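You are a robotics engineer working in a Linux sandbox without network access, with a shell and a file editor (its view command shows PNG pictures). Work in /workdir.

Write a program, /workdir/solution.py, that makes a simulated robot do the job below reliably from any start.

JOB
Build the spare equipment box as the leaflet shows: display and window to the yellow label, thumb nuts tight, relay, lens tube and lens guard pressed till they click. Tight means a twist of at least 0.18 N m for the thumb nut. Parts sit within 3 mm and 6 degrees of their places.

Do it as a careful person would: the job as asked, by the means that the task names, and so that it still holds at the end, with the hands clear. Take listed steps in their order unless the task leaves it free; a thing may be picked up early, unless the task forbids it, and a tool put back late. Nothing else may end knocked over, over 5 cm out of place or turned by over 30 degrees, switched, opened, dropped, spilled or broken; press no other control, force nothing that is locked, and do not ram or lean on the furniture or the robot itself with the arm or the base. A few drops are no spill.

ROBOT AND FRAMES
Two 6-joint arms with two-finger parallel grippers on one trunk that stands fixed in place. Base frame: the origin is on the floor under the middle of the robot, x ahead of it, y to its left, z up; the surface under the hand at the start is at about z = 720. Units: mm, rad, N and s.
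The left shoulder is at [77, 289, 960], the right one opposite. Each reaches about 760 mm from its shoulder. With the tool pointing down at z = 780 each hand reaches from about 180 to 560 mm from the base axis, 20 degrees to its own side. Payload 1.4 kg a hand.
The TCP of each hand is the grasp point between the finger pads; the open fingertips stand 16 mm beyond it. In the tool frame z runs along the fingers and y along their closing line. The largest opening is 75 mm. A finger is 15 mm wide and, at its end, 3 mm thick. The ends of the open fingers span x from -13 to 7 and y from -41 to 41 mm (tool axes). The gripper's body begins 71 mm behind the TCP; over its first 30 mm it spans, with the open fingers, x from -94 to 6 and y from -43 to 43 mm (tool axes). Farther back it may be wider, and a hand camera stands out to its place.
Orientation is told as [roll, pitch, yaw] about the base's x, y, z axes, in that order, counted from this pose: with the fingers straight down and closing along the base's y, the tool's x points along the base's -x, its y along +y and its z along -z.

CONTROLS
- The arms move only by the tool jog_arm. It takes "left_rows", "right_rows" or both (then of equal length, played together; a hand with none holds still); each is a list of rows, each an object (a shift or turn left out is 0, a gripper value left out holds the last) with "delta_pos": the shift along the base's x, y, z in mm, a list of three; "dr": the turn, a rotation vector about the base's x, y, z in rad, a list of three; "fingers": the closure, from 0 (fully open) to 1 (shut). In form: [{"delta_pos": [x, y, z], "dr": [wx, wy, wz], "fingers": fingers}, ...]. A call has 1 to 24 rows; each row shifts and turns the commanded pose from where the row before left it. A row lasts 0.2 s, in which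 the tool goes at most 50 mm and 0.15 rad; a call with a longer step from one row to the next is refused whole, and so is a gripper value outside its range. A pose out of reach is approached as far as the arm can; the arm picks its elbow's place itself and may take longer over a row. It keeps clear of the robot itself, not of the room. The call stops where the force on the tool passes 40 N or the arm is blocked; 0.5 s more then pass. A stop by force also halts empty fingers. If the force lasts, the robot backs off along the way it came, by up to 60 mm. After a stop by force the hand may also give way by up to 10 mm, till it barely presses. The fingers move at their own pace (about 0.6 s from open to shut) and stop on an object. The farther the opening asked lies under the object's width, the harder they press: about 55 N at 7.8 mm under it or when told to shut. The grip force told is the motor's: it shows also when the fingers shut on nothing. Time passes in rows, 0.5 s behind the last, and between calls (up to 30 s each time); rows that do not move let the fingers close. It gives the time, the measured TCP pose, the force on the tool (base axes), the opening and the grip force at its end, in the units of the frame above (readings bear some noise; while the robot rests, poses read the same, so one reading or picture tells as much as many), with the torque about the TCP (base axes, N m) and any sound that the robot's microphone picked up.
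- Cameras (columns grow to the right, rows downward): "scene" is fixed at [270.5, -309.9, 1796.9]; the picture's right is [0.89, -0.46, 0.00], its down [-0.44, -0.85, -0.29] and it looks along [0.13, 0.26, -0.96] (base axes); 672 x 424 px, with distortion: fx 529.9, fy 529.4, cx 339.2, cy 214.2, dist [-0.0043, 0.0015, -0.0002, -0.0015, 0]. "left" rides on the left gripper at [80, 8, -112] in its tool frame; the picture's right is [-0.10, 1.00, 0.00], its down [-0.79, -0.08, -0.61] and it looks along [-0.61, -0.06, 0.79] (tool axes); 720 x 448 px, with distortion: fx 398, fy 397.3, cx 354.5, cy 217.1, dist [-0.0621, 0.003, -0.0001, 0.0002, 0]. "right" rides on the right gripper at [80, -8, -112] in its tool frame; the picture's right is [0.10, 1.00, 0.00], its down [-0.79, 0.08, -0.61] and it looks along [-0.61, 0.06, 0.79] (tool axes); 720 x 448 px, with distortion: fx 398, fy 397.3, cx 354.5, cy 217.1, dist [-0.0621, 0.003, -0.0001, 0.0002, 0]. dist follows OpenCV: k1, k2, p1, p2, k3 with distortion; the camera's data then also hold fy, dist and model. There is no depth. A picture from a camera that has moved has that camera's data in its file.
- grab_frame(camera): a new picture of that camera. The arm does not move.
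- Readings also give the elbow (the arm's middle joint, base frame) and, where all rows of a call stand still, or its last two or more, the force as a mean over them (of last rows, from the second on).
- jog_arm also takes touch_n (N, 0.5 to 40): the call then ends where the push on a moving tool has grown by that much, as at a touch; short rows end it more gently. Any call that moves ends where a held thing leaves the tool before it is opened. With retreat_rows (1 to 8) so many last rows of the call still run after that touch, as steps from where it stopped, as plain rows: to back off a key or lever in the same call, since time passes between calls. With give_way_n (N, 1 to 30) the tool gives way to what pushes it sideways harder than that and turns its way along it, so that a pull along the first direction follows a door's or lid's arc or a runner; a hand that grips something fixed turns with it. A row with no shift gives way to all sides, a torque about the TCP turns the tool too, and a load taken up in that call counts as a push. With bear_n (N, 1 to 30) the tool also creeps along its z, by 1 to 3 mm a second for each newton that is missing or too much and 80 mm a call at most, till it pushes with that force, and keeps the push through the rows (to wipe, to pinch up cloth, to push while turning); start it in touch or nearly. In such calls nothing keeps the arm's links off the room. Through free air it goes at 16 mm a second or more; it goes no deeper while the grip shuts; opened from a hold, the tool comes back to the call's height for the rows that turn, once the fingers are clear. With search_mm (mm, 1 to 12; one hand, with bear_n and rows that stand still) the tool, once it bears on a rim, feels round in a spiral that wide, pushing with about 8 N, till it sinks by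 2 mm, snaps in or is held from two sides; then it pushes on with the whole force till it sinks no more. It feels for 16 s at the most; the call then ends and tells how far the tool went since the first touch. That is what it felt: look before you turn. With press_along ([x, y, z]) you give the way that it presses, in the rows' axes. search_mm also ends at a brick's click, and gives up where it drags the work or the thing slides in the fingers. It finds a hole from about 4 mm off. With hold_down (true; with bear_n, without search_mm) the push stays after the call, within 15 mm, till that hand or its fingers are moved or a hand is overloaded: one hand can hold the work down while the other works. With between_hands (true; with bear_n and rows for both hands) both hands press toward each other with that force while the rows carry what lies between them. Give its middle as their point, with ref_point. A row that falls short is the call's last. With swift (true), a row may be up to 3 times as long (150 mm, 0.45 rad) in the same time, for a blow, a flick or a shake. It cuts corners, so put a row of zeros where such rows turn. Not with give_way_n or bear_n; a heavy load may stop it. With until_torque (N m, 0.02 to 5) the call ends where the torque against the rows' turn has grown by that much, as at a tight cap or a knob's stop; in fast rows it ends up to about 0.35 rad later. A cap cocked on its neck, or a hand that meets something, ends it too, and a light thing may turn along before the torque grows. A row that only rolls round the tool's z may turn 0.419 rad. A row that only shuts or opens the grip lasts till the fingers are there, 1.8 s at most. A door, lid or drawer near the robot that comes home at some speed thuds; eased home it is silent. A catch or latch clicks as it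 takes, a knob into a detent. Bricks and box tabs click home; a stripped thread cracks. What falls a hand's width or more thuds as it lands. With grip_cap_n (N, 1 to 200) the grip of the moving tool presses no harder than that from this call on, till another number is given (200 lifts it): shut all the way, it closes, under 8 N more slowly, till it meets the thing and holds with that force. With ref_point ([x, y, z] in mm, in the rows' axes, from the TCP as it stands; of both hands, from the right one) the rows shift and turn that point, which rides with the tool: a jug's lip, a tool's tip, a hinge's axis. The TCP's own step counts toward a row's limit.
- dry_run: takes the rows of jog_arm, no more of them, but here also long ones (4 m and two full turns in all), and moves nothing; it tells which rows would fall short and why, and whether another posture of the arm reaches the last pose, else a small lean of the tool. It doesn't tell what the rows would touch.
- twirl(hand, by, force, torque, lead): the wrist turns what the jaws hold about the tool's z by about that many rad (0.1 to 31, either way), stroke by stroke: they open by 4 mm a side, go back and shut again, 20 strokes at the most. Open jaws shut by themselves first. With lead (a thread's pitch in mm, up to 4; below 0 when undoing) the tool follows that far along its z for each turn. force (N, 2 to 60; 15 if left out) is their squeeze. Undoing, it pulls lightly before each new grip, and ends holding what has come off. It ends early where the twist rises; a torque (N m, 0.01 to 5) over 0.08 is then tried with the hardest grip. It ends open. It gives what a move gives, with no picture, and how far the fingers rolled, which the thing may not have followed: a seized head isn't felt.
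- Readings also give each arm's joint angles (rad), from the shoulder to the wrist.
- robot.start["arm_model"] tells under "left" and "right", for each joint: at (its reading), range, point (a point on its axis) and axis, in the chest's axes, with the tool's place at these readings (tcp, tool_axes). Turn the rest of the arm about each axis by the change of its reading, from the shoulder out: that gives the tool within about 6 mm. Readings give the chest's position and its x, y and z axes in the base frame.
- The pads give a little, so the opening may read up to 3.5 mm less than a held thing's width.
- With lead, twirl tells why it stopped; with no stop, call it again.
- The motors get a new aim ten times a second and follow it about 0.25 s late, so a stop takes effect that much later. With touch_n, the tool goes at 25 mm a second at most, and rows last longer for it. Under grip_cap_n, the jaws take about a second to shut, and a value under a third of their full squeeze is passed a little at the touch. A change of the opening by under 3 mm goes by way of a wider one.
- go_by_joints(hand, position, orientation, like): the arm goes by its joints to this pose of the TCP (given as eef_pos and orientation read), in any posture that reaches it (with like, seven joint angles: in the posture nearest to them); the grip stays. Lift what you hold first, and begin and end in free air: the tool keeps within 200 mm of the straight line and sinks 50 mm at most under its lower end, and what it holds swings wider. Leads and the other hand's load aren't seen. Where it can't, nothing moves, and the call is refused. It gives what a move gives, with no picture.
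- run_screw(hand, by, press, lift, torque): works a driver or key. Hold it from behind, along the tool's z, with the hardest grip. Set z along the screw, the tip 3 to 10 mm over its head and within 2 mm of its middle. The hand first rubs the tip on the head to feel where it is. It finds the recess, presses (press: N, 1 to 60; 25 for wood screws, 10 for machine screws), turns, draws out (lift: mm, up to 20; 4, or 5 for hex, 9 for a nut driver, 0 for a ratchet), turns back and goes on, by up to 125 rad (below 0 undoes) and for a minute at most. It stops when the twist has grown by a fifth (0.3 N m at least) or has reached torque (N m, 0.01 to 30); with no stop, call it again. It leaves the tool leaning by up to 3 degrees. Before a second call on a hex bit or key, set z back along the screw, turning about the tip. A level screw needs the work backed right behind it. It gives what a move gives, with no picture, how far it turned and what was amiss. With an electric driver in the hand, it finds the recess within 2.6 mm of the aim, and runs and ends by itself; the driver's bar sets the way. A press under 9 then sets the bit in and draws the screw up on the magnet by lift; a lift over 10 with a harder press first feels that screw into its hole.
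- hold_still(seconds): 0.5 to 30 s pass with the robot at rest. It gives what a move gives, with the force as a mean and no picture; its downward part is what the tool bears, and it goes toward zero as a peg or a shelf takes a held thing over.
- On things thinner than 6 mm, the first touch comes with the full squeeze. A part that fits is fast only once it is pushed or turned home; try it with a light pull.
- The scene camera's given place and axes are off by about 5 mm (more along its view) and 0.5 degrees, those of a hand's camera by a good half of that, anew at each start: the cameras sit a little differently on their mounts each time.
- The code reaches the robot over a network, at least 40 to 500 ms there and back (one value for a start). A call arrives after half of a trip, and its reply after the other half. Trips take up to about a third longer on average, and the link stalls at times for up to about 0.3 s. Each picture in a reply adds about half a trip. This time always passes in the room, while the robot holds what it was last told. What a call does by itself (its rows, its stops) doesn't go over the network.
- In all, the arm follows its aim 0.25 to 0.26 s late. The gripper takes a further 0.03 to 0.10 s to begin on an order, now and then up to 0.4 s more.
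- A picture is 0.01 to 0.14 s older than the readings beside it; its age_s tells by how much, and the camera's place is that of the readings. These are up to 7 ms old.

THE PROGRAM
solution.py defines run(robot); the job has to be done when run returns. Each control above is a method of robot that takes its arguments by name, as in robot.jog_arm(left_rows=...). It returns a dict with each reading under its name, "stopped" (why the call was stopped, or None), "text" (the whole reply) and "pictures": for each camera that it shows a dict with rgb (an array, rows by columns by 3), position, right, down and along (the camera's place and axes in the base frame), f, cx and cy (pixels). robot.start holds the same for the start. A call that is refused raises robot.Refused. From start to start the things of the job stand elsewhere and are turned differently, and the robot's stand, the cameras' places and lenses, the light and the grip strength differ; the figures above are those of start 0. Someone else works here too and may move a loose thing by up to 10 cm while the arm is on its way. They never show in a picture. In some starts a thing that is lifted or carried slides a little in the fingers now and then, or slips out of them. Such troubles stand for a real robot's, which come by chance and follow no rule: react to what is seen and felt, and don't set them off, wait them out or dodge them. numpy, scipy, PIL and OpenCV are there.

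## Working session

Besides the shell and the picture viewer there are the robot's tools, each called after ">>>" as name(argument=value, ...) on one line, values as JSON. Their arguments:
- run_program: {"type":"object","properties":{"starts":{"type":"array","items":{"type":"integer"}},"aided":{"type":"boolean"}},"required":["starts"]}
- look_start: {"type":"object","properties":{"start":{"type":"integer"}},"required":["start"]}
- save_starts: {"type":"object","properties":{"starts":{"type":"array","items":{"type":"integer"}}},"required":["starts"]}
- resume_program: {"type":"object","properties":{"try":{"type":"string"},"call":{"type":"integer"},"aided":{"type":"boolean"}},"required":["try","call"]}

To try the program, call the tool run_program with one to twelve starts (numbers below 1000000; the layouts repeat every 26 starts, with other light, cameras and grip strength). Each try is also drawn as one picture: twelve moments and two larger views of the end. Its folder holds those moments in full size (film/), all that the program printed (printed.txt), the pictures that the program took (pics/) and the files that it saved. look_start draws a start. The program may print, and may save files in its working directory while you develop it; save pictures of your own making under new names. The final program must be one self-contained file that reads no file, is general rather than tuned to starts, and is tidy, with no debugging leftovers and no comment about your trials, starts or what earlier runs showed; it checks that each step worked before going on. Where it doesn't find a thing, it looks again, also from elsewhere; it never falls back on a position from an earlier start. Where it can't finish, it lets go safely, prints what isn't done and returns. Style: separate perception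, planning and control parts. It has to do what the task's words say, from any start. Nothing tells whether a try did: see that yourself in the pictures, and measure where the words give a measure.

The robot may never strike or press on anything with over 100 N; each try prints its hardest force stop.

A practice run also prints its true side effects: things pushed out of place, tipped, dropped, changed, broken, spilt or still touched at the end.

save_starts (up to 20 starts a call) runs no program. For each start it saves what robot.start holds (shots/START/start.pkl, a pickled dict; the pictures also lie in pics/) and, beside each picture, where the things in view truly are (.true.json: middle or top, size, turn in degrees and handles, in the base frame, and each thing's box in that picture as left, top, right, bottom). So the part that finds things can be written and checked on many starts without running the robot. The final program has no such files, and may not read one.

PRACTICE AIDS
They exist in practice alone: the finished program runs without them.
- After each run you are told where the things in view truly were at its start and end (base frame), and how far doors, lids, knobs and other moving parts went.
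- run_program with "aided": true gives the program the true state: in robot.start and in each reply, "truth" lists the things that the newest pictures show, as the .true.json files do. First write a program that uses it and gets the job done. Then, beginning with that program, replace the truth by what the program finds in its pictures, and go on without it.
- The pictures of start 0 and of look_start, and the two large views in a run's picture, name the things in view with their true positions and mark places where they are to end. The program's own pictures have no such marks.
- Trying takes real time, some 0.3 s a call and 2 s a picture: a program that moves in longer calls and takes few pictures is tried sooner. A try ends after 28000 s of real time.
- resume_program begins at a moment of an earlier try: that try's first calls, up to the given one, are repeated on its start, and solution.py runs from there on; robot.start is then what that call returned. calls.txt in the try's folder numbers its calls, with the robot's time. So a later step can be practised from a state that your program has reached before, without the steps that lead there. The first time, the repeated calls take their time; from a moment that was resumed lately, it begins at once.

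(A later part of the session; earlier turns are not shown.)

```bash
cd /workdir && ls -la . src dev runs | head -120 && wc -l src/*.py
```

```text
.:
total 48
drwxr-xr-x  9 agent agent 4096 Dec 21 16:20 .
drwxr-xr-x 22 root  root  4096 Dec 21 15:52 ..
drwxr-xr-x  3 agent agent 4096 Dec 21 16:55 dev
drwxr-xr-x  2 agent agent 4096 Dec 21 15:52 pics
drwxr-xr-x 39 agent agent 4096 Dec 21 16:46 runs
drwxr-xr-x 28 agent agent 4096 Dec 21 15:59 shots
-rw-r--r--  1 agent agent 7852 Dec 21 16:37 solution.py
drwxr-xr-x  2 agent agent 4096 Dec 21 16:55 src
drwxr-xr-x  3 agent agent 4096 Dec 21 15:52 start0
drwxr-xr-x  2 agent agent 4096 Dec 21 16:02 view

dev:
total 148
drwxr-xr-x 3 agent agent  4096 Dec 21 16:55 .
drwxr-xr-x 9 agent agent  4096 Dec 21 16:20 ..
-rw-r--r-- 1 agent agent  4368 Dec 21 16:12 base0.py
drwxr-xr-x 2 agent agent  4096 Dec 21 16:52 cache
-rw-r--r-- 1 agent agent 54347 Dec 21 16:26 dims.pkl
-rw-r--r-- 1 agent agent  6241 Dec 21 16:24 dims.py
-rw-r--r-- 1 agent agent   705 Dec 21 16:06 k0.py
-rw-r--r-- 1 agent agent  1307 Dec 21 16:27 kin.py
-rw-r--r-- 1 agent agent  2115 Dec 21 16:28 kin2.py
-rw-r--r-- 1 agent agent   821 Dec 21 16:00 lay.py
-rw-r--r-- 1 agent agent  1535 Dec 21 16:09 lay2.py
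-rw-r--r-- 1 agent agent   315 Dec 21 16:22 lib.py
-rw-r--r-- 1 agent agent   615 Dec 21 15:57 mont.py
-rw-r--r-- 1 agent agent  1659 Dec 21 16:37 survey0.py
-rw-r--r-- 1 agent agent  1328 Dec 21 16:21 t1.py
-rw-r--r-- 1 agent agent   572 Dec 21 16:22 t2.py
-rw-r--r-- 1 agent agent   599 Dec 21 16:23 t3.py
-rw-r--r-- 1 agent agent   872 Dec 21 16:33 t4.py
-rw-r--r-- 1 agent agent   915 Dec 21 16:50 t5.py
-rw-r--r-- 1 agent agent  2378 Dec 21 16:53 t6.py
-rw-r--r-- 1 agent agent  1278 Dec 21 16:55 t7.py
-rw-r--r-- 1 agent agent  3816 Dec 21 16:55 util.py

runs:
total 156
drwxr-xr-x 39 agent agent 4096 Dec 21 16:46 .
drwxr-xr-x  9 agent agent 4096 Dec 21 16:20 ..
drwxr-xr-x  3 agent agent 4096 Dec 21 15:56 002_start1
drwxr-xr-x  4 agent agent 4096 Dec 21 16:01 004_start0
drwxr-xr-x  4 agent agent 4096 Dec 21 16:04 005_start0
drwxr-xr-x  4 agent agent 4096 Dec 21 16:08 006_start0
drwxr-xr-x  4 agent agent 4096 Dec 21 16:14 007_start0
drwxr-xr-x  4 agent agent 4096 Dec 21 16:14 007_start13
drwxr-xr-x  4 agent agent 4096 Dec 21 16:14 007_start19
drwxr-xr-x  4 agent agent 4096 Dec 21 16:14 007_start7
drwxr-xr-x  4 agent agent 4096 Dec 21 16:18 008_start13
drwxr-xr-x  4 agent agent 4096 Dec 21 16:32 009_start13
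drwxr-xr-x  4 agent agent 4096 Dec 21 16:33 009_start39
drwxr-xr-x  4 agent agent 4096 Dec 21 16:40 010_start26
drwxr-xr-x  4 agent agent 4096 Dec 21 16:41 010_start27
drwxr-xr-x  4 agent agent 4096 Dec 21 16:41 010_start28
drwxr-xr-x  4 agent agent 4096 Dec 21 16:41 010_start29
drwxr-xr-x  4 agent agent 4096 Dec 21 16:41 010_start30
drwxr-xr-x  4 agent agent 4096 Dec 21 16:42 010_start31
drwxr-xr-x  4 agent agent 4096 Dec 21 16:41 010_start32
drwxr-xr-x  4 agent agent 4096 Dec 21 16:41 010_start33
drwxr-xr-x  4 agent agent 4096 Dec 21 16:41 010_start34
drwxr-xr-x  4 agent agent 4096 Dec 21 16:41 010_start35
drwxr-xr-x  4 agent agent 4096 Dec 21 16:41 010_start36
drwxr-xr-x  4 agent agent 4096 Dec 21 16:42 010_start37
drwxr-xr-x  4 agent agent 4096 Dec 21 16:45 011_start38
drwxr-xr-x  4 agent agent 4096 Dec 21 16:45 011_start40
drwxr-xr-x  4 agent agent 4096 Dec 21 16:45 011_start41
drwxr-xr-x  4 agent agent 4096 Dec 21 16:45 011_start42
drwxr-xr-x  4 agent agent 4096 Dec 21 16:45 011_start43
drwxr-xr-x  4 agent agent 4096 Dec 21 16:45 011_start44
drwxr-xr-x  4 agent agent 4096 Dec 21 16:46 011_start45
drwxr-xr-x  4 agent agent 4096 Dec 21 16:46 011_start46
drwxr-xr-x  4 agent agent 4096 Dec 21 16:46 011_start47
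drwxr-xr-x  4 agent agent 4096 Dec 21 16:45 011_start48
drwxr-xr-x  4 agent agent 4096 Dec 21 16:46 011_start49
drwxr-xr-x  4 agent agent 4096 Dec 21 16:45 011_start50
drwxr-xr-x  4 agent agent 4096 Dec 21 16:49 012_start39
drwxr-xr-x  4 agent agent 4096 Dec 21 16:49 012_start51

src:
total 68
drwxr-xr-x 2 agent agent 4096 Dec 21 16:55 .
drwxr-xr-x 9 agent agent 4096 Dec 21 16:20 ..
-rw-r--r-- 1 agent agent 6193 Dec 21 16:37 a_geometry.py
-rw-r--r-- 1 agent agent 5762 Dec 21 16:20 b_shapes.py
-rw-r--r-- 1 agent agent 2576 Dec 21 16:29 c_parts.py
-rw-r--r-- 1 agent agent 2940 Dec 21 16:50 d_view.py
-rw-r--r-- 1 agent agent 9982 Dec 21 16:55 e_fit.py
-rw-r--r-- 1 agent agent 8538 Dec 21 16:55 f_belief.py
-rw-r--r-- 1 agent agent 9901 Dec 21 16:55 g_detect.py
  177 src/a_geometry.py
  152 src/b_shapes.py
   45 src/c_parts.py
   62 src/d_view.py
  200 src/e_fit.py
  175 src/f_belief.py
  192 src/g_detect.py
 1003 total
```

```bash
cd /workdir && cat src/a_geometry.py src/b_shapes.py src/c_parts.py
```

```text
"""Builds the spare equipment box of the leaflet with two arms and their hand cameras.

The file has four parts: geometry (frames, arm and part models), perception (pictures to poses),
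planning (grasps, free places, paths) and control (arm moves and the steps of the job).
Units are mm, rad, N and s.
"""
import itertools
from dataclasses import dataclass, field

import cv2
import numpy as np
from scipy.optimize import least_squares
from scipy.spatial.transform import Rotation

cv2.setNumThreads(1)

# ======================================================================================
# Geometry: frames
# ======================================================================================

TABLE_Z = 720.0
UP = np.array([0.0, 0.0, 1.0])
TOOL_DOWN = np.diag([-1.0, 1.0, -1.0])


def rot_x(a):
    c, s = np.cos(a), np.sin(a)
    return np.array([[1, 0, 0], [0, c, -s], [0, s, c]])


def rot_y(a):
    c, s = np.cos(a), np.sin(a)
    return np.array([[c, 0, s], [0, 1, 0], [-s, 0, c]])


def rot_z(a):
    c, s = np.cos(a), np.sin(a)
    return np.array([[c, -s, 0], [s, c, 0], [0, 0, 1]])


def rot_of(vector):
    return cv2.Rodrigues(np.asarray(vector, float))[0]


def vector_of(rotation):
    return Rotation.from_matrix(rotation).as_rotvec()


def wrap(angle, period=2 * np.pi):
    return (angle + period / 2) % period - period / 2


def norm(v):
    return float(np.linalg.norm(v))


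def unit(v):
    return v / (np.linalg.norm(v, axis=-1, keepdims=True) + 1e-12)


class Pose:
    """A rigid transform. Calling it maps points; @ chains it with another."""

    def __init__(self, p=(0, 0, 0), R=None):
        self.p = np.array(p, float)
        self.R = np.eye(3) if R is None else np.array(R, float)

    def __call__(self, points):
        return np.asarray(points, float) @ self.R.T + self.p

    def __matmul__(self, other):
        return Pose(self(other.p), self.R @ other.R)

    def inv(self):
        return Pose(-self.p @ self.R, self.R.T)

    def shifted(self, by):
        return Pose(self.p + by, self.R)

    def raised(self, by):
        return Pose(self.p + by * UP, self.R)

    def moved(self, twist, centre):
        """Shifted by twist[:3] and turned by twist[3:] about centre, both in the outer frame."""
        turn = rot_of(twist[3:])
        return Pose(centre + turn @ (self.p - centre) + twist[:3], turn @ self.R)

    @property
    def yaw(self):
        return float(np.arctan2(self.R[1, 0] - self.R[0, 1], self.R[0, 0] + self.R[1, 1]))

    @property
    def lean(self):
        return float(np.arccos(np.clip(self.R[2, 2], -1, 1)))


def upright(x, y, z=TABLE_Z, yaw=0.0):
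    return Pose((x, y, z), rot_z(yaw))


def tool_axes(heading, tilt=0.0):
    """Tool axes with the fingers leaning by tilt towards heading and closing level."""
    return rot_z(heading) @ rot_y(-tilt) @ TOOL_DOWN


# ======================================================================================
# Geometry: the arms
# ======================================================================================

SIDES = ("left", "right")
SIGN = {"left": -1.0, "right": 1.0}
ARM_BASE = {"left": np.array([60.0, 300.0, 960.0]), "right": np.array([60.0, -300.0, 960.0])}
SHOULDER, UPPER_ARM, WRIST = 20.0, 264.0, 74.0
FOREARM = np.array([-60.0, 0.0, 245.0])
WRIST_TO_TCP = np.array([44.0, 0.0, 166.3])


def arm_points(side, q):
    """The first axis, shoulder, elbow, pitch joint and wrist for six joint angles."""
    links = np.array([(0, 0, 0), (SHOULDER, 0, 0), UPPER_ARM * rot_y(q[1])[:, 2], rot_y(q[1] + q[2]) @ FOREARM,
                      WRIST * rot_y(q[1] + q[2] + q[3])[:, 2]])
    return ARM_BASE[side] + np.cumsum(links, 0) @ rot_z(q[0]).T


def forward(side, q):
    """The tool's pose for six joint angles (turn, shoulder, elbow, pitch, swing, roll)."""
    R = rot_z(q[0]) @ rot_y(q[1] + q[2] + q[3]) @ rot_x(q[4]) @ rot_z(q[5])
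    return Pose(arm_points(side, q)[-1] + R @ WRIST_TO_TCP, R)


def inverse(side, tool, spare=1.5, roll_limit=2.0):
    """The joint angles for a tool pose, or None if it leaves under `spare` mm of reach."""
    wrist = tool.p - tool.R @ WRIST_TO_TCP - ARM_BASE[side]
    turn = np.arctan2(wrist[1], wrist[0])
    M = rot_z(-turn) @ tool.R
    swing = -np.arcsin(np.clip(M[1, 2], -1, 1))
    pitch = np.arctan2(M[0, 2], M[2, 2]) % (2 * np.pi)
    roll = np.arctan2(M[1, 0], M[1, 1])
    out = np.hypot(wrist[0], wrist[1]) - SHOULDER - WRIST * np.sin(pitch)
    up = wrist[2] - WRIST * np.cos(pitch)
    span, forearm = np.hypot(out, up), norm(FOREARM)
    if not 130 < span < UPPER_ARM + forearm - spare:
        return None
    bend = np.arccos((span ** 2 - UPPER_ARM ** 2 - forearm ** 2) / (2 * UPPER_ARM * forearm))
    shoulder = np.arctan2(out, up) - np.arctan2(forearm * np.sin(bend), UPPER_ARM + forearm * np.cos(bend))
    elbow = bend + np.arctan2(-FOREARM[0], FOREARM[2])
    q = np.array([turn, shoulder, elbow, pitch - shoulder - elbow, swing, roll])
    if abs(q[3]) > 1.51 or abs(swing) > 1.4 or abs(roll) > roll_limit or shoulder > 2.0:
        return None
    return q


def joint_twists(side, q, centre):
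    """The tool's twist about centre for each joint's turn: an array 6 x 6, one column a joint."""
    turn, pitch = rot_z(q[0]), rot_z(q[0]) @ rot_y(q[1] + q[2] + q[3])
    points = arm_points(side, q)
    axes = np.array([UP, turn[:, 1], turn[:, 1], turn[:, 1], pitch[:, 0], pitch @ rot_x(q[4])[:, 2]])
    return np.vstack([np.cross(axes, centre - points[[0, 1, 2, 3, 4, 4]]).T, axes.T])


def polar_tool(side, bearing, radius, z, tilt=0.0, roll=0.0):
    """A tool pose told from the arm's first axis. Bearing and roll count towards the other arm."""
    bearing, roll = SIGN[side] * bearing, SIGN[side] * roll
    place = ARM_BASE[side][:2] + radius * np.array([np.cos(bearing), np.sin(bearing)])
    return Pose((*place, z), tool_axes(bearing + roll, tilt))


def joints_of(side, reply):
    j, s = reply[side + "_joint angles"], SIGN[side]
    return np.array([s * j[0], j[1], j[3], j[4], s * (j[5] - np.pi / 2), s * j[6]])


def tool_of(side, reply):
    R = Rotation.from_euler("xyz", reply[side + "_orientation"]).as_matrix() @ TOOL_DOWN
    return Pose(reply[side + "_eef_pos"], R)


# ======================================================================================
# Geometry: shapes and their edges
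# ======================================================================================

@dataclass
class Cylinder:
    r: float
    z0: float
    z1: float
    x: float = 0.0
    y: float = 0.0
    rims: str = "top bottom sides"

    def edges(self, eye, step):
        centre = np.array([self.x, self.y, 0.0])
        away = eye[:2] - centre[:2]
        facing = np.arctan2(away[1], away[0])
        half = np.arccos(min(self.r / max(norm(away), 1e-6), 1.0))
        for name, z, seen in (("top", self.z1, eye[2] > self.z1), ("bottom", self.z0, eye[2] < self.z0)):
            if name in self.rims:
                yield arc(centre + z * UP, self.r, facing, np.pi if seen else half, step)
        if "sides" in self.rims:
            for a in (facing - half, facing + half):
                foot = centre + self.r * np.array([np.cos(a), np.sin(a), 0])
                yield line(foot + self.z0 * UP, foot + self.z1 * UP, step)

    def span(self, start, way):
        """Where the rays start + t * way enter and leave."""
        d = start[:2] - (self.x, self.y)
        a = (way[:, :2] ** 2).sum(1) + 1e-12
        mid = -(way[:, :2] @ d) / a
        square = mid ** 2 - (d @ d - self.r ** 2) / a
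        half = np.sqrt(np.maximum(square, 0))
        z = (np.array([self.z0, self.z1]) - start[2]) / (way[:, 2:] + 1e-12)
        return np.maximum(mid - half, z.min(1)), np.minimum(mid + half, z.max(1))

    def distance(self, points):
        out = np.hypot(points[..., 0] - self.x, points[..., 1] - self.y) - self.r
        return signed_length(out, np.maximum(self.z0 - points[..., 2], points[..., 2] - self.z1))

    def bounds(self):
        return (self.x - self.r, self.y - self.r, self.z0), (self.x + self.r, self.y + self.r, self.z1)


@dataclass
class Box:
    low: tuple
    high: tuple
    rims: str = "top bottom sides"

    def edges(self, eye, step):
        ends = np.array([self.low, self.high], float)
        seen = np.array([eye < ends[0], eye > ends[1]])
        for axis, (i, j) in itertools.product(range(3), itertools.product((0, 1), repeat=2)):
            u, v = [k for k in range(3) if k != axis]
            name = "sides" if axis == 2 else "top" if j else "bottom"
            if name in self.rims and (seen[i, u] or seen[j, v]):
                a, b = ends.copy()
                a[u] = b[u] = ends[i, u]
                a[v] = b[v] = ends[j, v]
                yield line(a, b, step)

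    def span(self, start, way):
        t = (np.array([self.low, self.high])[:, None] - start) / (way + 1e-12)
        return t.min(0).max(1), t.max(0).min(1)

    def distance(self, points):
        out = np.maximum(np.array(self.low) - points, points - np.array(self.high))
        return signed_length(out[..., 0], out[..., 1], out[..., 2])

    def bounds(self):
        return self.low, self.high


@dataclass
class Ring:
    """A circle drawn on a level face."""
    r: float
    z: float
    x: float = 0.0
    y: float = 0.0

    def edges(self, eye, step):
        if eye[2] > self.z:
            yield arc(np.array([self.x, self.y, self.z]), self.r, 0.0, np.pi, step)


@dataclass
class Outline:
    """A chain of straight edges drawn on a face."""
    corners: list

    def edges(self, eye, step):
        for a, b in zip(self.corners, self.corners[1:]):
            yield line(np.array(a, float), np.array(b, float), step)


def signed_length(*outside):
    return np.sqrt(sum(np.maximum(o, 0) ** 2 for o in outside)) + np.minimum(np.maximum.reduce(outside), 0)


def line(a, b, step):
    n = int(np.clip(norm(b - a) / step, 1, 24))
    return a + np.outer((np.arange(n) + 0.5) / n, b - a), np.tile(unit(b - a), (n, 1))


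def arc(centre, r, middle, half, step):
    n = int(np.clip(2 * half * r / step, 4 * half, 32) + 1)
    a = middle + half * ((np.arange(n) + 0.5) * 2 / n - 1)
    c, s, o = np.cos(a), np.sin(a), np.zeros(n)
    return centre + r * np.stack([c, s, o], 1), np.stack([-s, c, o], 1)


def centred_box(length, width, z0, z1, x=0.0, y=0.0, rims="top bottom sides"):
    return Box((x - length / 2, y - width / 2, z0), (x + length / 2, y + width / 2, z1), rims)


def rectangle(length, width, z, x=0.0, y=0.0):
    return Outline([(x + i * length / 2, y + j * width / 2, z)
                    for i, j in ((-1, -1), (1, -1), (1, 1), (-1, 1), (-1, -1))])


class Shape:
    """Solids, which hide and block things, and marks, which only show as edges."""

    def __init__(self, solids, marks=()):
        self.solids, self.marks = list(solids), list(marks)
        corners = np.array([c for s in self.solids for c in s.bounds()], float)
        self.low, self.high = corners.min(0), corners.max(0)
        self.middle = (self.low + self.high) / 2
        self.reach = norm(self.high - self.low) / 2
        self.height = float(self.high[2])

    def edges(self, eye, step):
        """Points and directions of the edges that face the eye, and the number of each one's edge."""
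        found = [e for part in self.solids + self.marks for e in part.edges(eye, step)]
        return (np.vstack([e[0] for e in found]), np.vstack([e[1] for e in found]),
                np.repeat(np.arange(len(found)), [len(e[0]) for e in found]))

    def hides(self, eye, points, depth=0.7):
        way = points - eye
        length = np.linalg.norm(way, axis=1)
        hidden = np.zeros(len(points), bool)
        for solid in self.solids:
            enter, leave = solid.span(eye, way)
            hidden |= (np.minimum(leave, 1) - np.maximum(enter, 0)) * length > depth
        return hidden

    def distance(self, points):
        return np.minimum.reduce([s.distance(points) for s in self.solids])


# ======================================================================================
# Geometry: the gripper and the parts
# ======================================================================================

CAMERA_AT = {"left": (80.0, 8.0, -112.0), "right": (80.0, -8.0, -112.0)}
FULL_OPENING = 75.0
FINGER_TIP = 16.0
# Sections of a finger along the tool's z: z, its far side in x, its thickness.
FINGER = np.array([[16, -6, 2.2], [8, -13, 3.2], [0, -20, 4.3], [-12, -32, 6.7], [-30, -50, 14.7],
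                   [-50, -85, 24], [-66, -94, 24]], float)
FINGER_FRONT = 7.0


def finger_pieces(opening):
    """The corners of the convex pieces that make up both fingers, in the tool's frame."""
    for side, (a, b) in itertools.product((-1, 1), zip(FINGER, FINGER[1:])):
        yield np.array([(x, side * (opening / 2 + y), z) for z, far, thick in (a, b)
                        for x in (FINGER_FRONT, far) for y in (0, thick)])


STUDS = [(58.0 * i, 40.0 * j) for j in (1, -1) for i in (-1, 1)]
GAUGE_SEAT, RELAY_SEAT, CELL_SEAT, DRIER_SEAT = (0.0, -26.0), (-31.0, 29.3), (3.0, 29.3), (33.0, 29.3)
HOOD_HANDLE_Y = 21.4

SHAPES = {
    "damper": Shape([Cylinder(9.9, 0, 14.7)], [Ring(3.4, 14.7)]),
    "sleeve": Shape([Cylinder(6.9, 0, 45.6)], [Ring(3.4, 45.6)]),
    "nut": Shape([Cylinder(12.4, 4.5, 13.9), Cylinder(6, 0, 4.5, rims="")], [Ring(3.2, 13.9)]),
    "cell": Shape([Cylinder(6.8, 0, 31.1), Cylinder(2.3, 31.1, 32.7, rims="top")]),
    "drier": Shape([Cylinder(8.8, 0, 32.8)]),
    "relay": Shape([centred_box(23.1, 17.3, 0, 30.1)]),
    "tube": Shape([Cylinder(7.8, 0, 23.8)], [Ring(5.0, 23.8)]),
    "guard": Shape([Cylinder(12.9, 0, 13.2)], [Ring(4.8, 13.2)]),
    "gauge": Shape([centred_box(69.3, 38.7, 0, 35.4), Cylinder(4.7, 35.4, 41.5)]),
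    "plate": Shape([centred_box(139.8, 103.8, 0, 4.4, rims="top bottom"),
                    centred_box(77, 46.7, 4.4, 13.4, *GAUGE_SEAT), centred_box(30.7, 24.6, 4.4, 13.1, *RELAY_SEAT),
                    Cylinder(9.8, 4.4, 14.6, *CELL_SEAT), Cylinder(11.7, 4.4, 14.6, *DRIER_SEAT)],
                   [Ring(3.5, 4.4, x, y) for x, y in STUDS]
                   + [Ring(7.2, 14.6, *CELL_SEAT), Ring(9.2, 14.6, *DRIER_SEAT)]),
    "bracket": Shape([centred_box(199.6, 104.7, 1.5, 19.3, rims="top")]
                     + [Cylinder(2.6, 19.3, 101.6, x, y) for x, y in STUDS]),
    "hood": Shape([centred_box(147.2, 112.3, 0, 49.6, rims="top"), centred_box(43.6, 14.6, 49.6, 66.9, 0, HOOD_HANDLE_Y)],
                  [Ring(3.9, 49.6, x, y) for x, y in STUDS] + [Ring(9.2, 49.6, *GAUGE_SEAT)]),
}
```

```bash
cd /workdir && cat src/d_view.py src/e_fit.py
```

```text
# ======================================================================================
# Perception: pictures
# ======================================================================================

class Picture:
    """One picture with its lens. `read` is the camera's pose as the robot tells it."""

    def __init__(self, data, camera, opening=None, joints=None):
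        self.camera, self.opening, self.joints = camera, opening, joints
        self.rgb = np.ascontiguousarray(data["rgb"], np.uint8)
        self.focal = np.array([data["f"], data.get("fy", data["f"])], float)
        self.centre = np.array([data["cx"], data["cy"]], float)
        self.dist = np.array(data.get("dist", np.zeros(5)), float)
        axes = np.array([data["right"], data["down"], data["along"]], float).T
        self.read = Pose(data["position"], Rotation.from_matrix(axes).as_matrix())
        self.pose, self.tool, self.maps = self.read, None, None
        self.free = np.ones(self.rgb.shape[:2], np.uint8)

    def pixels(self, local):
        """Points of the camera's frame to pixels."""
        depth = np.maximum(local[..., 2], 1.0)
        x, y = local[..., 0] / depth, local[..., 1] / depth
        r2 = np.minimum(x * x + y * y, 2.5)
        k1, k2, p1, p2, k3 = self.dist
        radial = 1 + r2 * (k1 + r2 * (k2 + r2 * k3))
        bent = np.stack([x * radial + 2 * p1 * x * y + p2 * (r2 + 2 * x * x),
                         y * radial + p1 * (r2 + 2 * y * y) + 2 * p2 * x * y], -1)
        return bent * self.focal + self.centre

    def rays(self, pixels):
        """Pixels to directions in the camera's frame."""
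        flat = (np.asarray(pixels, float) - self.centre) / self.focal
        ray = np.concatenate([flat, np.ones_like(flat[..., :1])], -1) * 100
        for _ in range(6):
            ray[..., :2] += (pixels - self.pixels(ray)) / self.focal * 100
        return unit(ray)

    def project(self, points):
        return self.pixels(self.pose.inv()(points))

    def on_level(self, pixels, z):
        """Where the rays of these pixels meet the level z."""
        way = self.rays(pixels) @ self.pose.R.T
        return self.pose.p + way * ((z - self.pose.p[2]) / np.minimum(way[..., 2:], -1e-3))

    def shows(self, pixels):
        """Whether pixels lie in the picture and clear of the gripper."""
        return sample(self.free, pixels, cv2.INTER_NEAREST, cv2.BORDER_CONSTANT) > 0

    def colours(self, pixels):
        return sample(self.rgb, pixels).astype(np.float32)


def sample(image, pixels, way=cv2.INTER_LINEAR, border=cv2.BORDER_REPLICATE):
    shape = pixels.shape[:-1]
    count = int(np.prod(shape))
    grid = np.zeros(((count // 1024 + 1) * 1024, 2), np.float32)
    grid[:count] = np.clip(pixels.reshape(-1, 2), -1e4, 1e4)
    out = cv2.remap(image, grid.reshape(-1, 1024, 2), None, way, borderMode=border)
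    return out.reshape((-1,) + image.shape[2:])[:count].reshape(shape + image.shape[2:])


# ======================================================================================
# Perception: fitting shapes to edges
# ======================================================================================

DIRECTIONS = 8
EDGE_STAGES = {"rough": (5, (2.5, 2, 1.5, 1.2, 1, 0.8)), "fine": (2.5, (1, 0.8, 0.7, 0.7))}


def mask_gripper(picture, mount, margin=3):
    """Marks what the hand's own fingers and body cover. mount: the camera in the tool's frame."""
    free = np.ones_like(picture.free)
    body = np.array([(x, y, z) for x in (8, -94) for y in (-45, 45) for z in (-74, -85)], float)
    rack = np.array([(x, y, z) for x in (8, -94) for y in (-38, 38) for z in (-64, -75)], float)
    for piece in [*finger_pieces(picture.opening), body, rack]:
        corners = picture.pixels(mount.inv()(piece))
        cv2.fillConvexPoly(free, cv2.convexHull(np.round(corners).astype(np.int32)), 0)
    free[[0, -1]] = free[:, [0, -1]] = 0
    picture.free = cv2.erode(free, np.ones((2 * margin + 1,) * 2, np.uint8))


def edge_layers(rgb, free):
    """For each of some directions, how clearly an edge with that normal shows at each pixel (0 to 255)."""
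    image = cv2.GaussianBlur(rgb.astype(np.float32), (0, 0), 0.8)
    gx, gy = cv2.Sobel(image, -1, 1, 0, scale=1 / 8), cv2.Sobel(image, -1, 0, 1, scale=1 / 8)
    third = np.full((1, 3), 1 / 3)
    xx, xy, yy = (cv2.transform(a * b, third) for a, b in ((gx, gx), (gx, gy), (gy, gy)))
    floor = (1.0 + 0.012 * cv2.transform(image, third) + 0.5 * cv2.blur(np.sqrt(xx + yy), (15, 15))) ** 2
    for a in np.arange(DIRECTIONS, dtype=np.float32) * np.float32(np.pi / DIRECTIONS):
        across = xx * np.cos(a) ** 2 + xy * np.sin(2 * a) + yy * np.sin(a) ** 2
        clear = np.maximum(5 * across - 4 * (xx + yy), 0)
        yield (255 * clear / (clear + floor)).astype(np.uint8) * free


def layer_of(normals):
    return np.round(np.arctan2(normals[..., 1], normals[..., 0]) / np.pi * DIRECTIONS).astype(int) % DIRECTIONS


def edge_maps(picture):
    """The picture's edge layers, once nearly sharp and once spread by some pixels."""
    if picture.maps is None:
        layers = list(edge_layers(picture.rgb, picture.free))
        picture.maps = [np.array([cv2.blur(cv2.dilate(m, np.ones((n, n), np.uint8)), (wide, wide)) for m in layers])
                        for n, wide in ((1, 3), (5, 5))]
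    return picture.maps


@dataclass
class Edges:
    """Edge points of placed shapes as one picture should show them."""
    points: np.ndarray
    pixels: np.ndarray
    normals: np.ndarray
    group: np.ndarray

    def __len__(self):
        return len(self.points)


def visible(picture, points, blockers):
    """Which points the picture shows, given the shapes that stand in the way."""
    eye, local = picture.pose.p, picture.pose.inv()(points)
    keep, rays = picture.shows(picture.pixels(local)) & (local[:, 2] > 30), unit(points - eye)
    for shape, pose in blockers:
        middle = pose(shape.middle) - eye
        near = keep & (middle @ middle - (rays @ middle) ** 2 < shape.reach ** 2)
        if near.any():
            back = pose.inv()
            keep[near] = ~shape.hides(back(eye), back(points[near]))
    return keep


def expected_edges(picture, placed, blockers=(), spacing=4.0):
    """placed and blockers are lists of (shape, pose); both hide edges, only the first gives some."""
    eye, points, ways, groups = picture.pose.p, [], [], []
    for number, (shape, pose) in enumerate(placed):
        local_eye = pose.inv()(eye)
        p, way, group = shape.edges(local_eye, spacing * norm(local_eye - shape.middle) / picture.focal[0])
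        points.append(pose(p))
        ways.append(way @ pose.R.T)
        groups.append(group + 1000 * number)
    points, ways, groups = np.vstack(points), np.vstack(ways), np.concatenate(groups)
    keep = visible(picture, points, [*placed, *blockers])
    points, pixels = points[keep], picture.project(points[keep])
    along = unit(picture.project(points + 0.3 * ways[keep]) - pixels)
    return Edges(points, pixels, along[:, ::-1] * (1, -1), groups[keep])


def pixel_rates(picture, points, centre):
    """How the pixels of points move with a twist of them about centre: an array n x 2 x 6."""
    base = picture.project(points)
    shift = np.stack([(picture.project(points + 0.05 * e) - base) / 0.05 for e in np.eye(3)], -1)
    return np.concatenate([shift, np.cross((points - centre)[:, None], shift)], -1)


def edge_support(picture, pixels, normals, slack):
    """The clearness (0 to 1) of edges at pixels (... x n x 2); with slack, within some pixels of them."""
    maps = edge_maps(picture)[int(slack)]
    u = np.clip(pixels[..., 0] + 0.5, 0, maps.shape[2] - 1).astype(np.int32)
    v = np.clip(pixels[..., 1] + 0.5, 0, maps.shape[1] - 1).astype(np.int32)
    return maps.ravel()[(layer_of(normals) * maps.shape[1] + v) * maps.shape[2] + u] / np.float32(255)


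def edge_candidates(picture, edges, reach, most=4):
    """Looks along each normal. Gives the offsets of the clearest steps in colour and their weights."""
    offsets = np.arange(-reach - 1.5, reach + 1.6, 0.5)
    normal = edges.normals[:, None, None]
    grid = (edges.pixels[:, None, None] + offsets[:, None, None] * normal
            + np.array([-1.2, 0, 1.2])[:, None] * normal[..., ::-1] * (1, -1))
    profile = picture.colours(grid).mean(2)
    step = np.sqrt(((profile[:, 3:] - profile[:, :-3]) ** 2).mean(2))
    step = (step[:, 1:] + step[:, :-1]) / 2
    floor = 2.5 + 0.03 * profile[:, 2:-2].mean(2)
    a, b, c = step[:, :-2], step[:, 1:-1], step[:, 2:]
    strongest = cv2.dilate(step, np.ones((1, 11), np.uint8))[:, 1:-1]
    weight = (b >= a) * (b > c) * b ** 2 / (b ** 2 + floor[:, 1:-1] ** 2) * np.minimum(1.6 * b / (strongest + 1e-6), 1) ** 2
    weight = weight * picture.shows(grid[:, 3:-3, 1])
    place = offsets[3:-3] + 0.25 * (a - c) / np.minimum(a - 2 * b + c, -1e-6)
    best = np.argsort(-weight, 1)[:, :most]
    weight = np.take_along_axis(weight, best, 1)
    return np.take_along_axis(place, best, 1) * (weight > 0), weight


def settle(rates, offsets, weights, start, widths, pull):
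    """Robust least squares for rates @ x = one of each row's offsets, with a unit prior about -pull."""
    x = start
    for width in widths:
        miss = offsets - (rates @ x)[:, None]
        share = weights * np.exp(-0.5 * (miss / width) ** 2)
        pick = share.argmax(1)[:, None]
        w = np.take_along_axis(share, pick, 1)[:, 0]
        target = np.take_along_axis(offsets, pick, 1)[:, 0]
        information = (rates.T * w) @ rates / max(width, 1.0) ** 2 + np.eye(len(x))
        x = np.linalg.solve(information, (rates.T * w) @ target / max(width, 1.0) ** 2 - pull)
    return x, agreement(rates @ x, offsets, weights, widths[-1]), information


def agreement(moved, offsets, weights, width):
    return (weights * np.exp(-0.5 * ((offsets - moved[:, None]) / width) ** 2)).max(1)


@dataclass
class Fit:
    """A shape's pose as seen, the share of its edges that show there, and their number."""
    pose: Pose
    score: float = 0.0
    count: int = 0

    @property
    def weight(self):
        return self.score * self.count / (self.count + 25)


def fit_shape(pictures, shape, pose, freedom, blockers=(), centre=None, search=True):
    """Moves a shape onto its edges in pictures whose cameras are known.

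    freedom (6 x k) holds the twists about centre that are one standard deviation each."""
    centre = pose(shape.middle) if centre is None else centre
    total, fit = np.zeros(freedom.shape[1]), Fit(pose)
    for stage in ("search", "rough", "fine", "fine")[0 if search else 1:]:
        views = [(p, expected_edges(p, [(shape, fit.pose)], blockers)) for p in pictures]
        views = [(p, e, pixel_rates(p, e.points, centre + freedom[:3] @ total) @ freedom) for p, e in views if len(e) > 5]
        if not views:
            return Fit(pose)
        if stage == "search":
            total = search_edges(*max(views, key=lambda view: len(view[1])))
        else:
            reach, widths = EDGE_STAGES[stage]
            across = np.vstack([(e.normals[:, :, None] * rates).sum(1) for _, e, rates in views])
            offsets, weights = map(np.vstack, zip(*[edge_candidates(p, e, reach) for p, e, _ in views]))
            step, share, _ = settle(across, offsets, weights, 0 * total, widths, total)
            total, fit.score, fit.count = total + step, float(share.mean()), len(share)
        fit.pose = pose.moved(freedom @ total, centre)
    return fit


def search_edges(picture, edges, rates):
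    """The best of many trial moves, drawn ever closer round the best ones so far."""
    draw = np.random.default_rng(0)
    some = draw.permutation(len(edges))[:160]
    pixels, normals, rates = edges.pixels[some], edges.normals[some], rates[some]
    _, wide, ways = np.linalg.svd(rates.reshape(2 * len(some), -1) / np.sqrt(len(some)), full_matrices=False)
    k = int(min((wide > 0.8).sum(), 6))
    if norm(wide[:k]) < 1.5:
        return np.zeros(rates.shape[2])
    wide, rates = wide[:k], (rates @ ways[:k].T).reshape(-1, k).T.astype(np.float32)
    trials = np.vstack([np.zeros(k), 1.3 * draw.normal(size=(int(np.clip(25 * norm(wide) ** 1.5, 150, 4000)), k))])
    for slack, radius in ((True, 3.0), (True, 1.5), (False, 0.8), (False, 0)):
        moved = pixels.astype(np.float32) + (trials.astype(np.float32) @ rates).reshape(len(trials), -1, 2)
        value = edge_support(picture, moved, normals, slack).mean(1) - 0.004 * (trials ** 2).sum(1)
        best = trials[np.argsort(-value)[:8]]
        trials = np.vstack([best, best.repeat(30, 0) + draw.normal(size=(240, k)) * np.minimum(radius / wide, 0.6)])
    return best[0] @ ways[:k]


def freedom_of(shift, turn):
    """Independent shifts (mm) and turns (degrees) about the base's axes, as standard deviations."""
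    sizes = np.concatenate([np.broadcast_to(shift, 3), np.radians(np.broadcast_to(turn, 3))])
    return np.diag(sizes)[:, sizes > 0]
```

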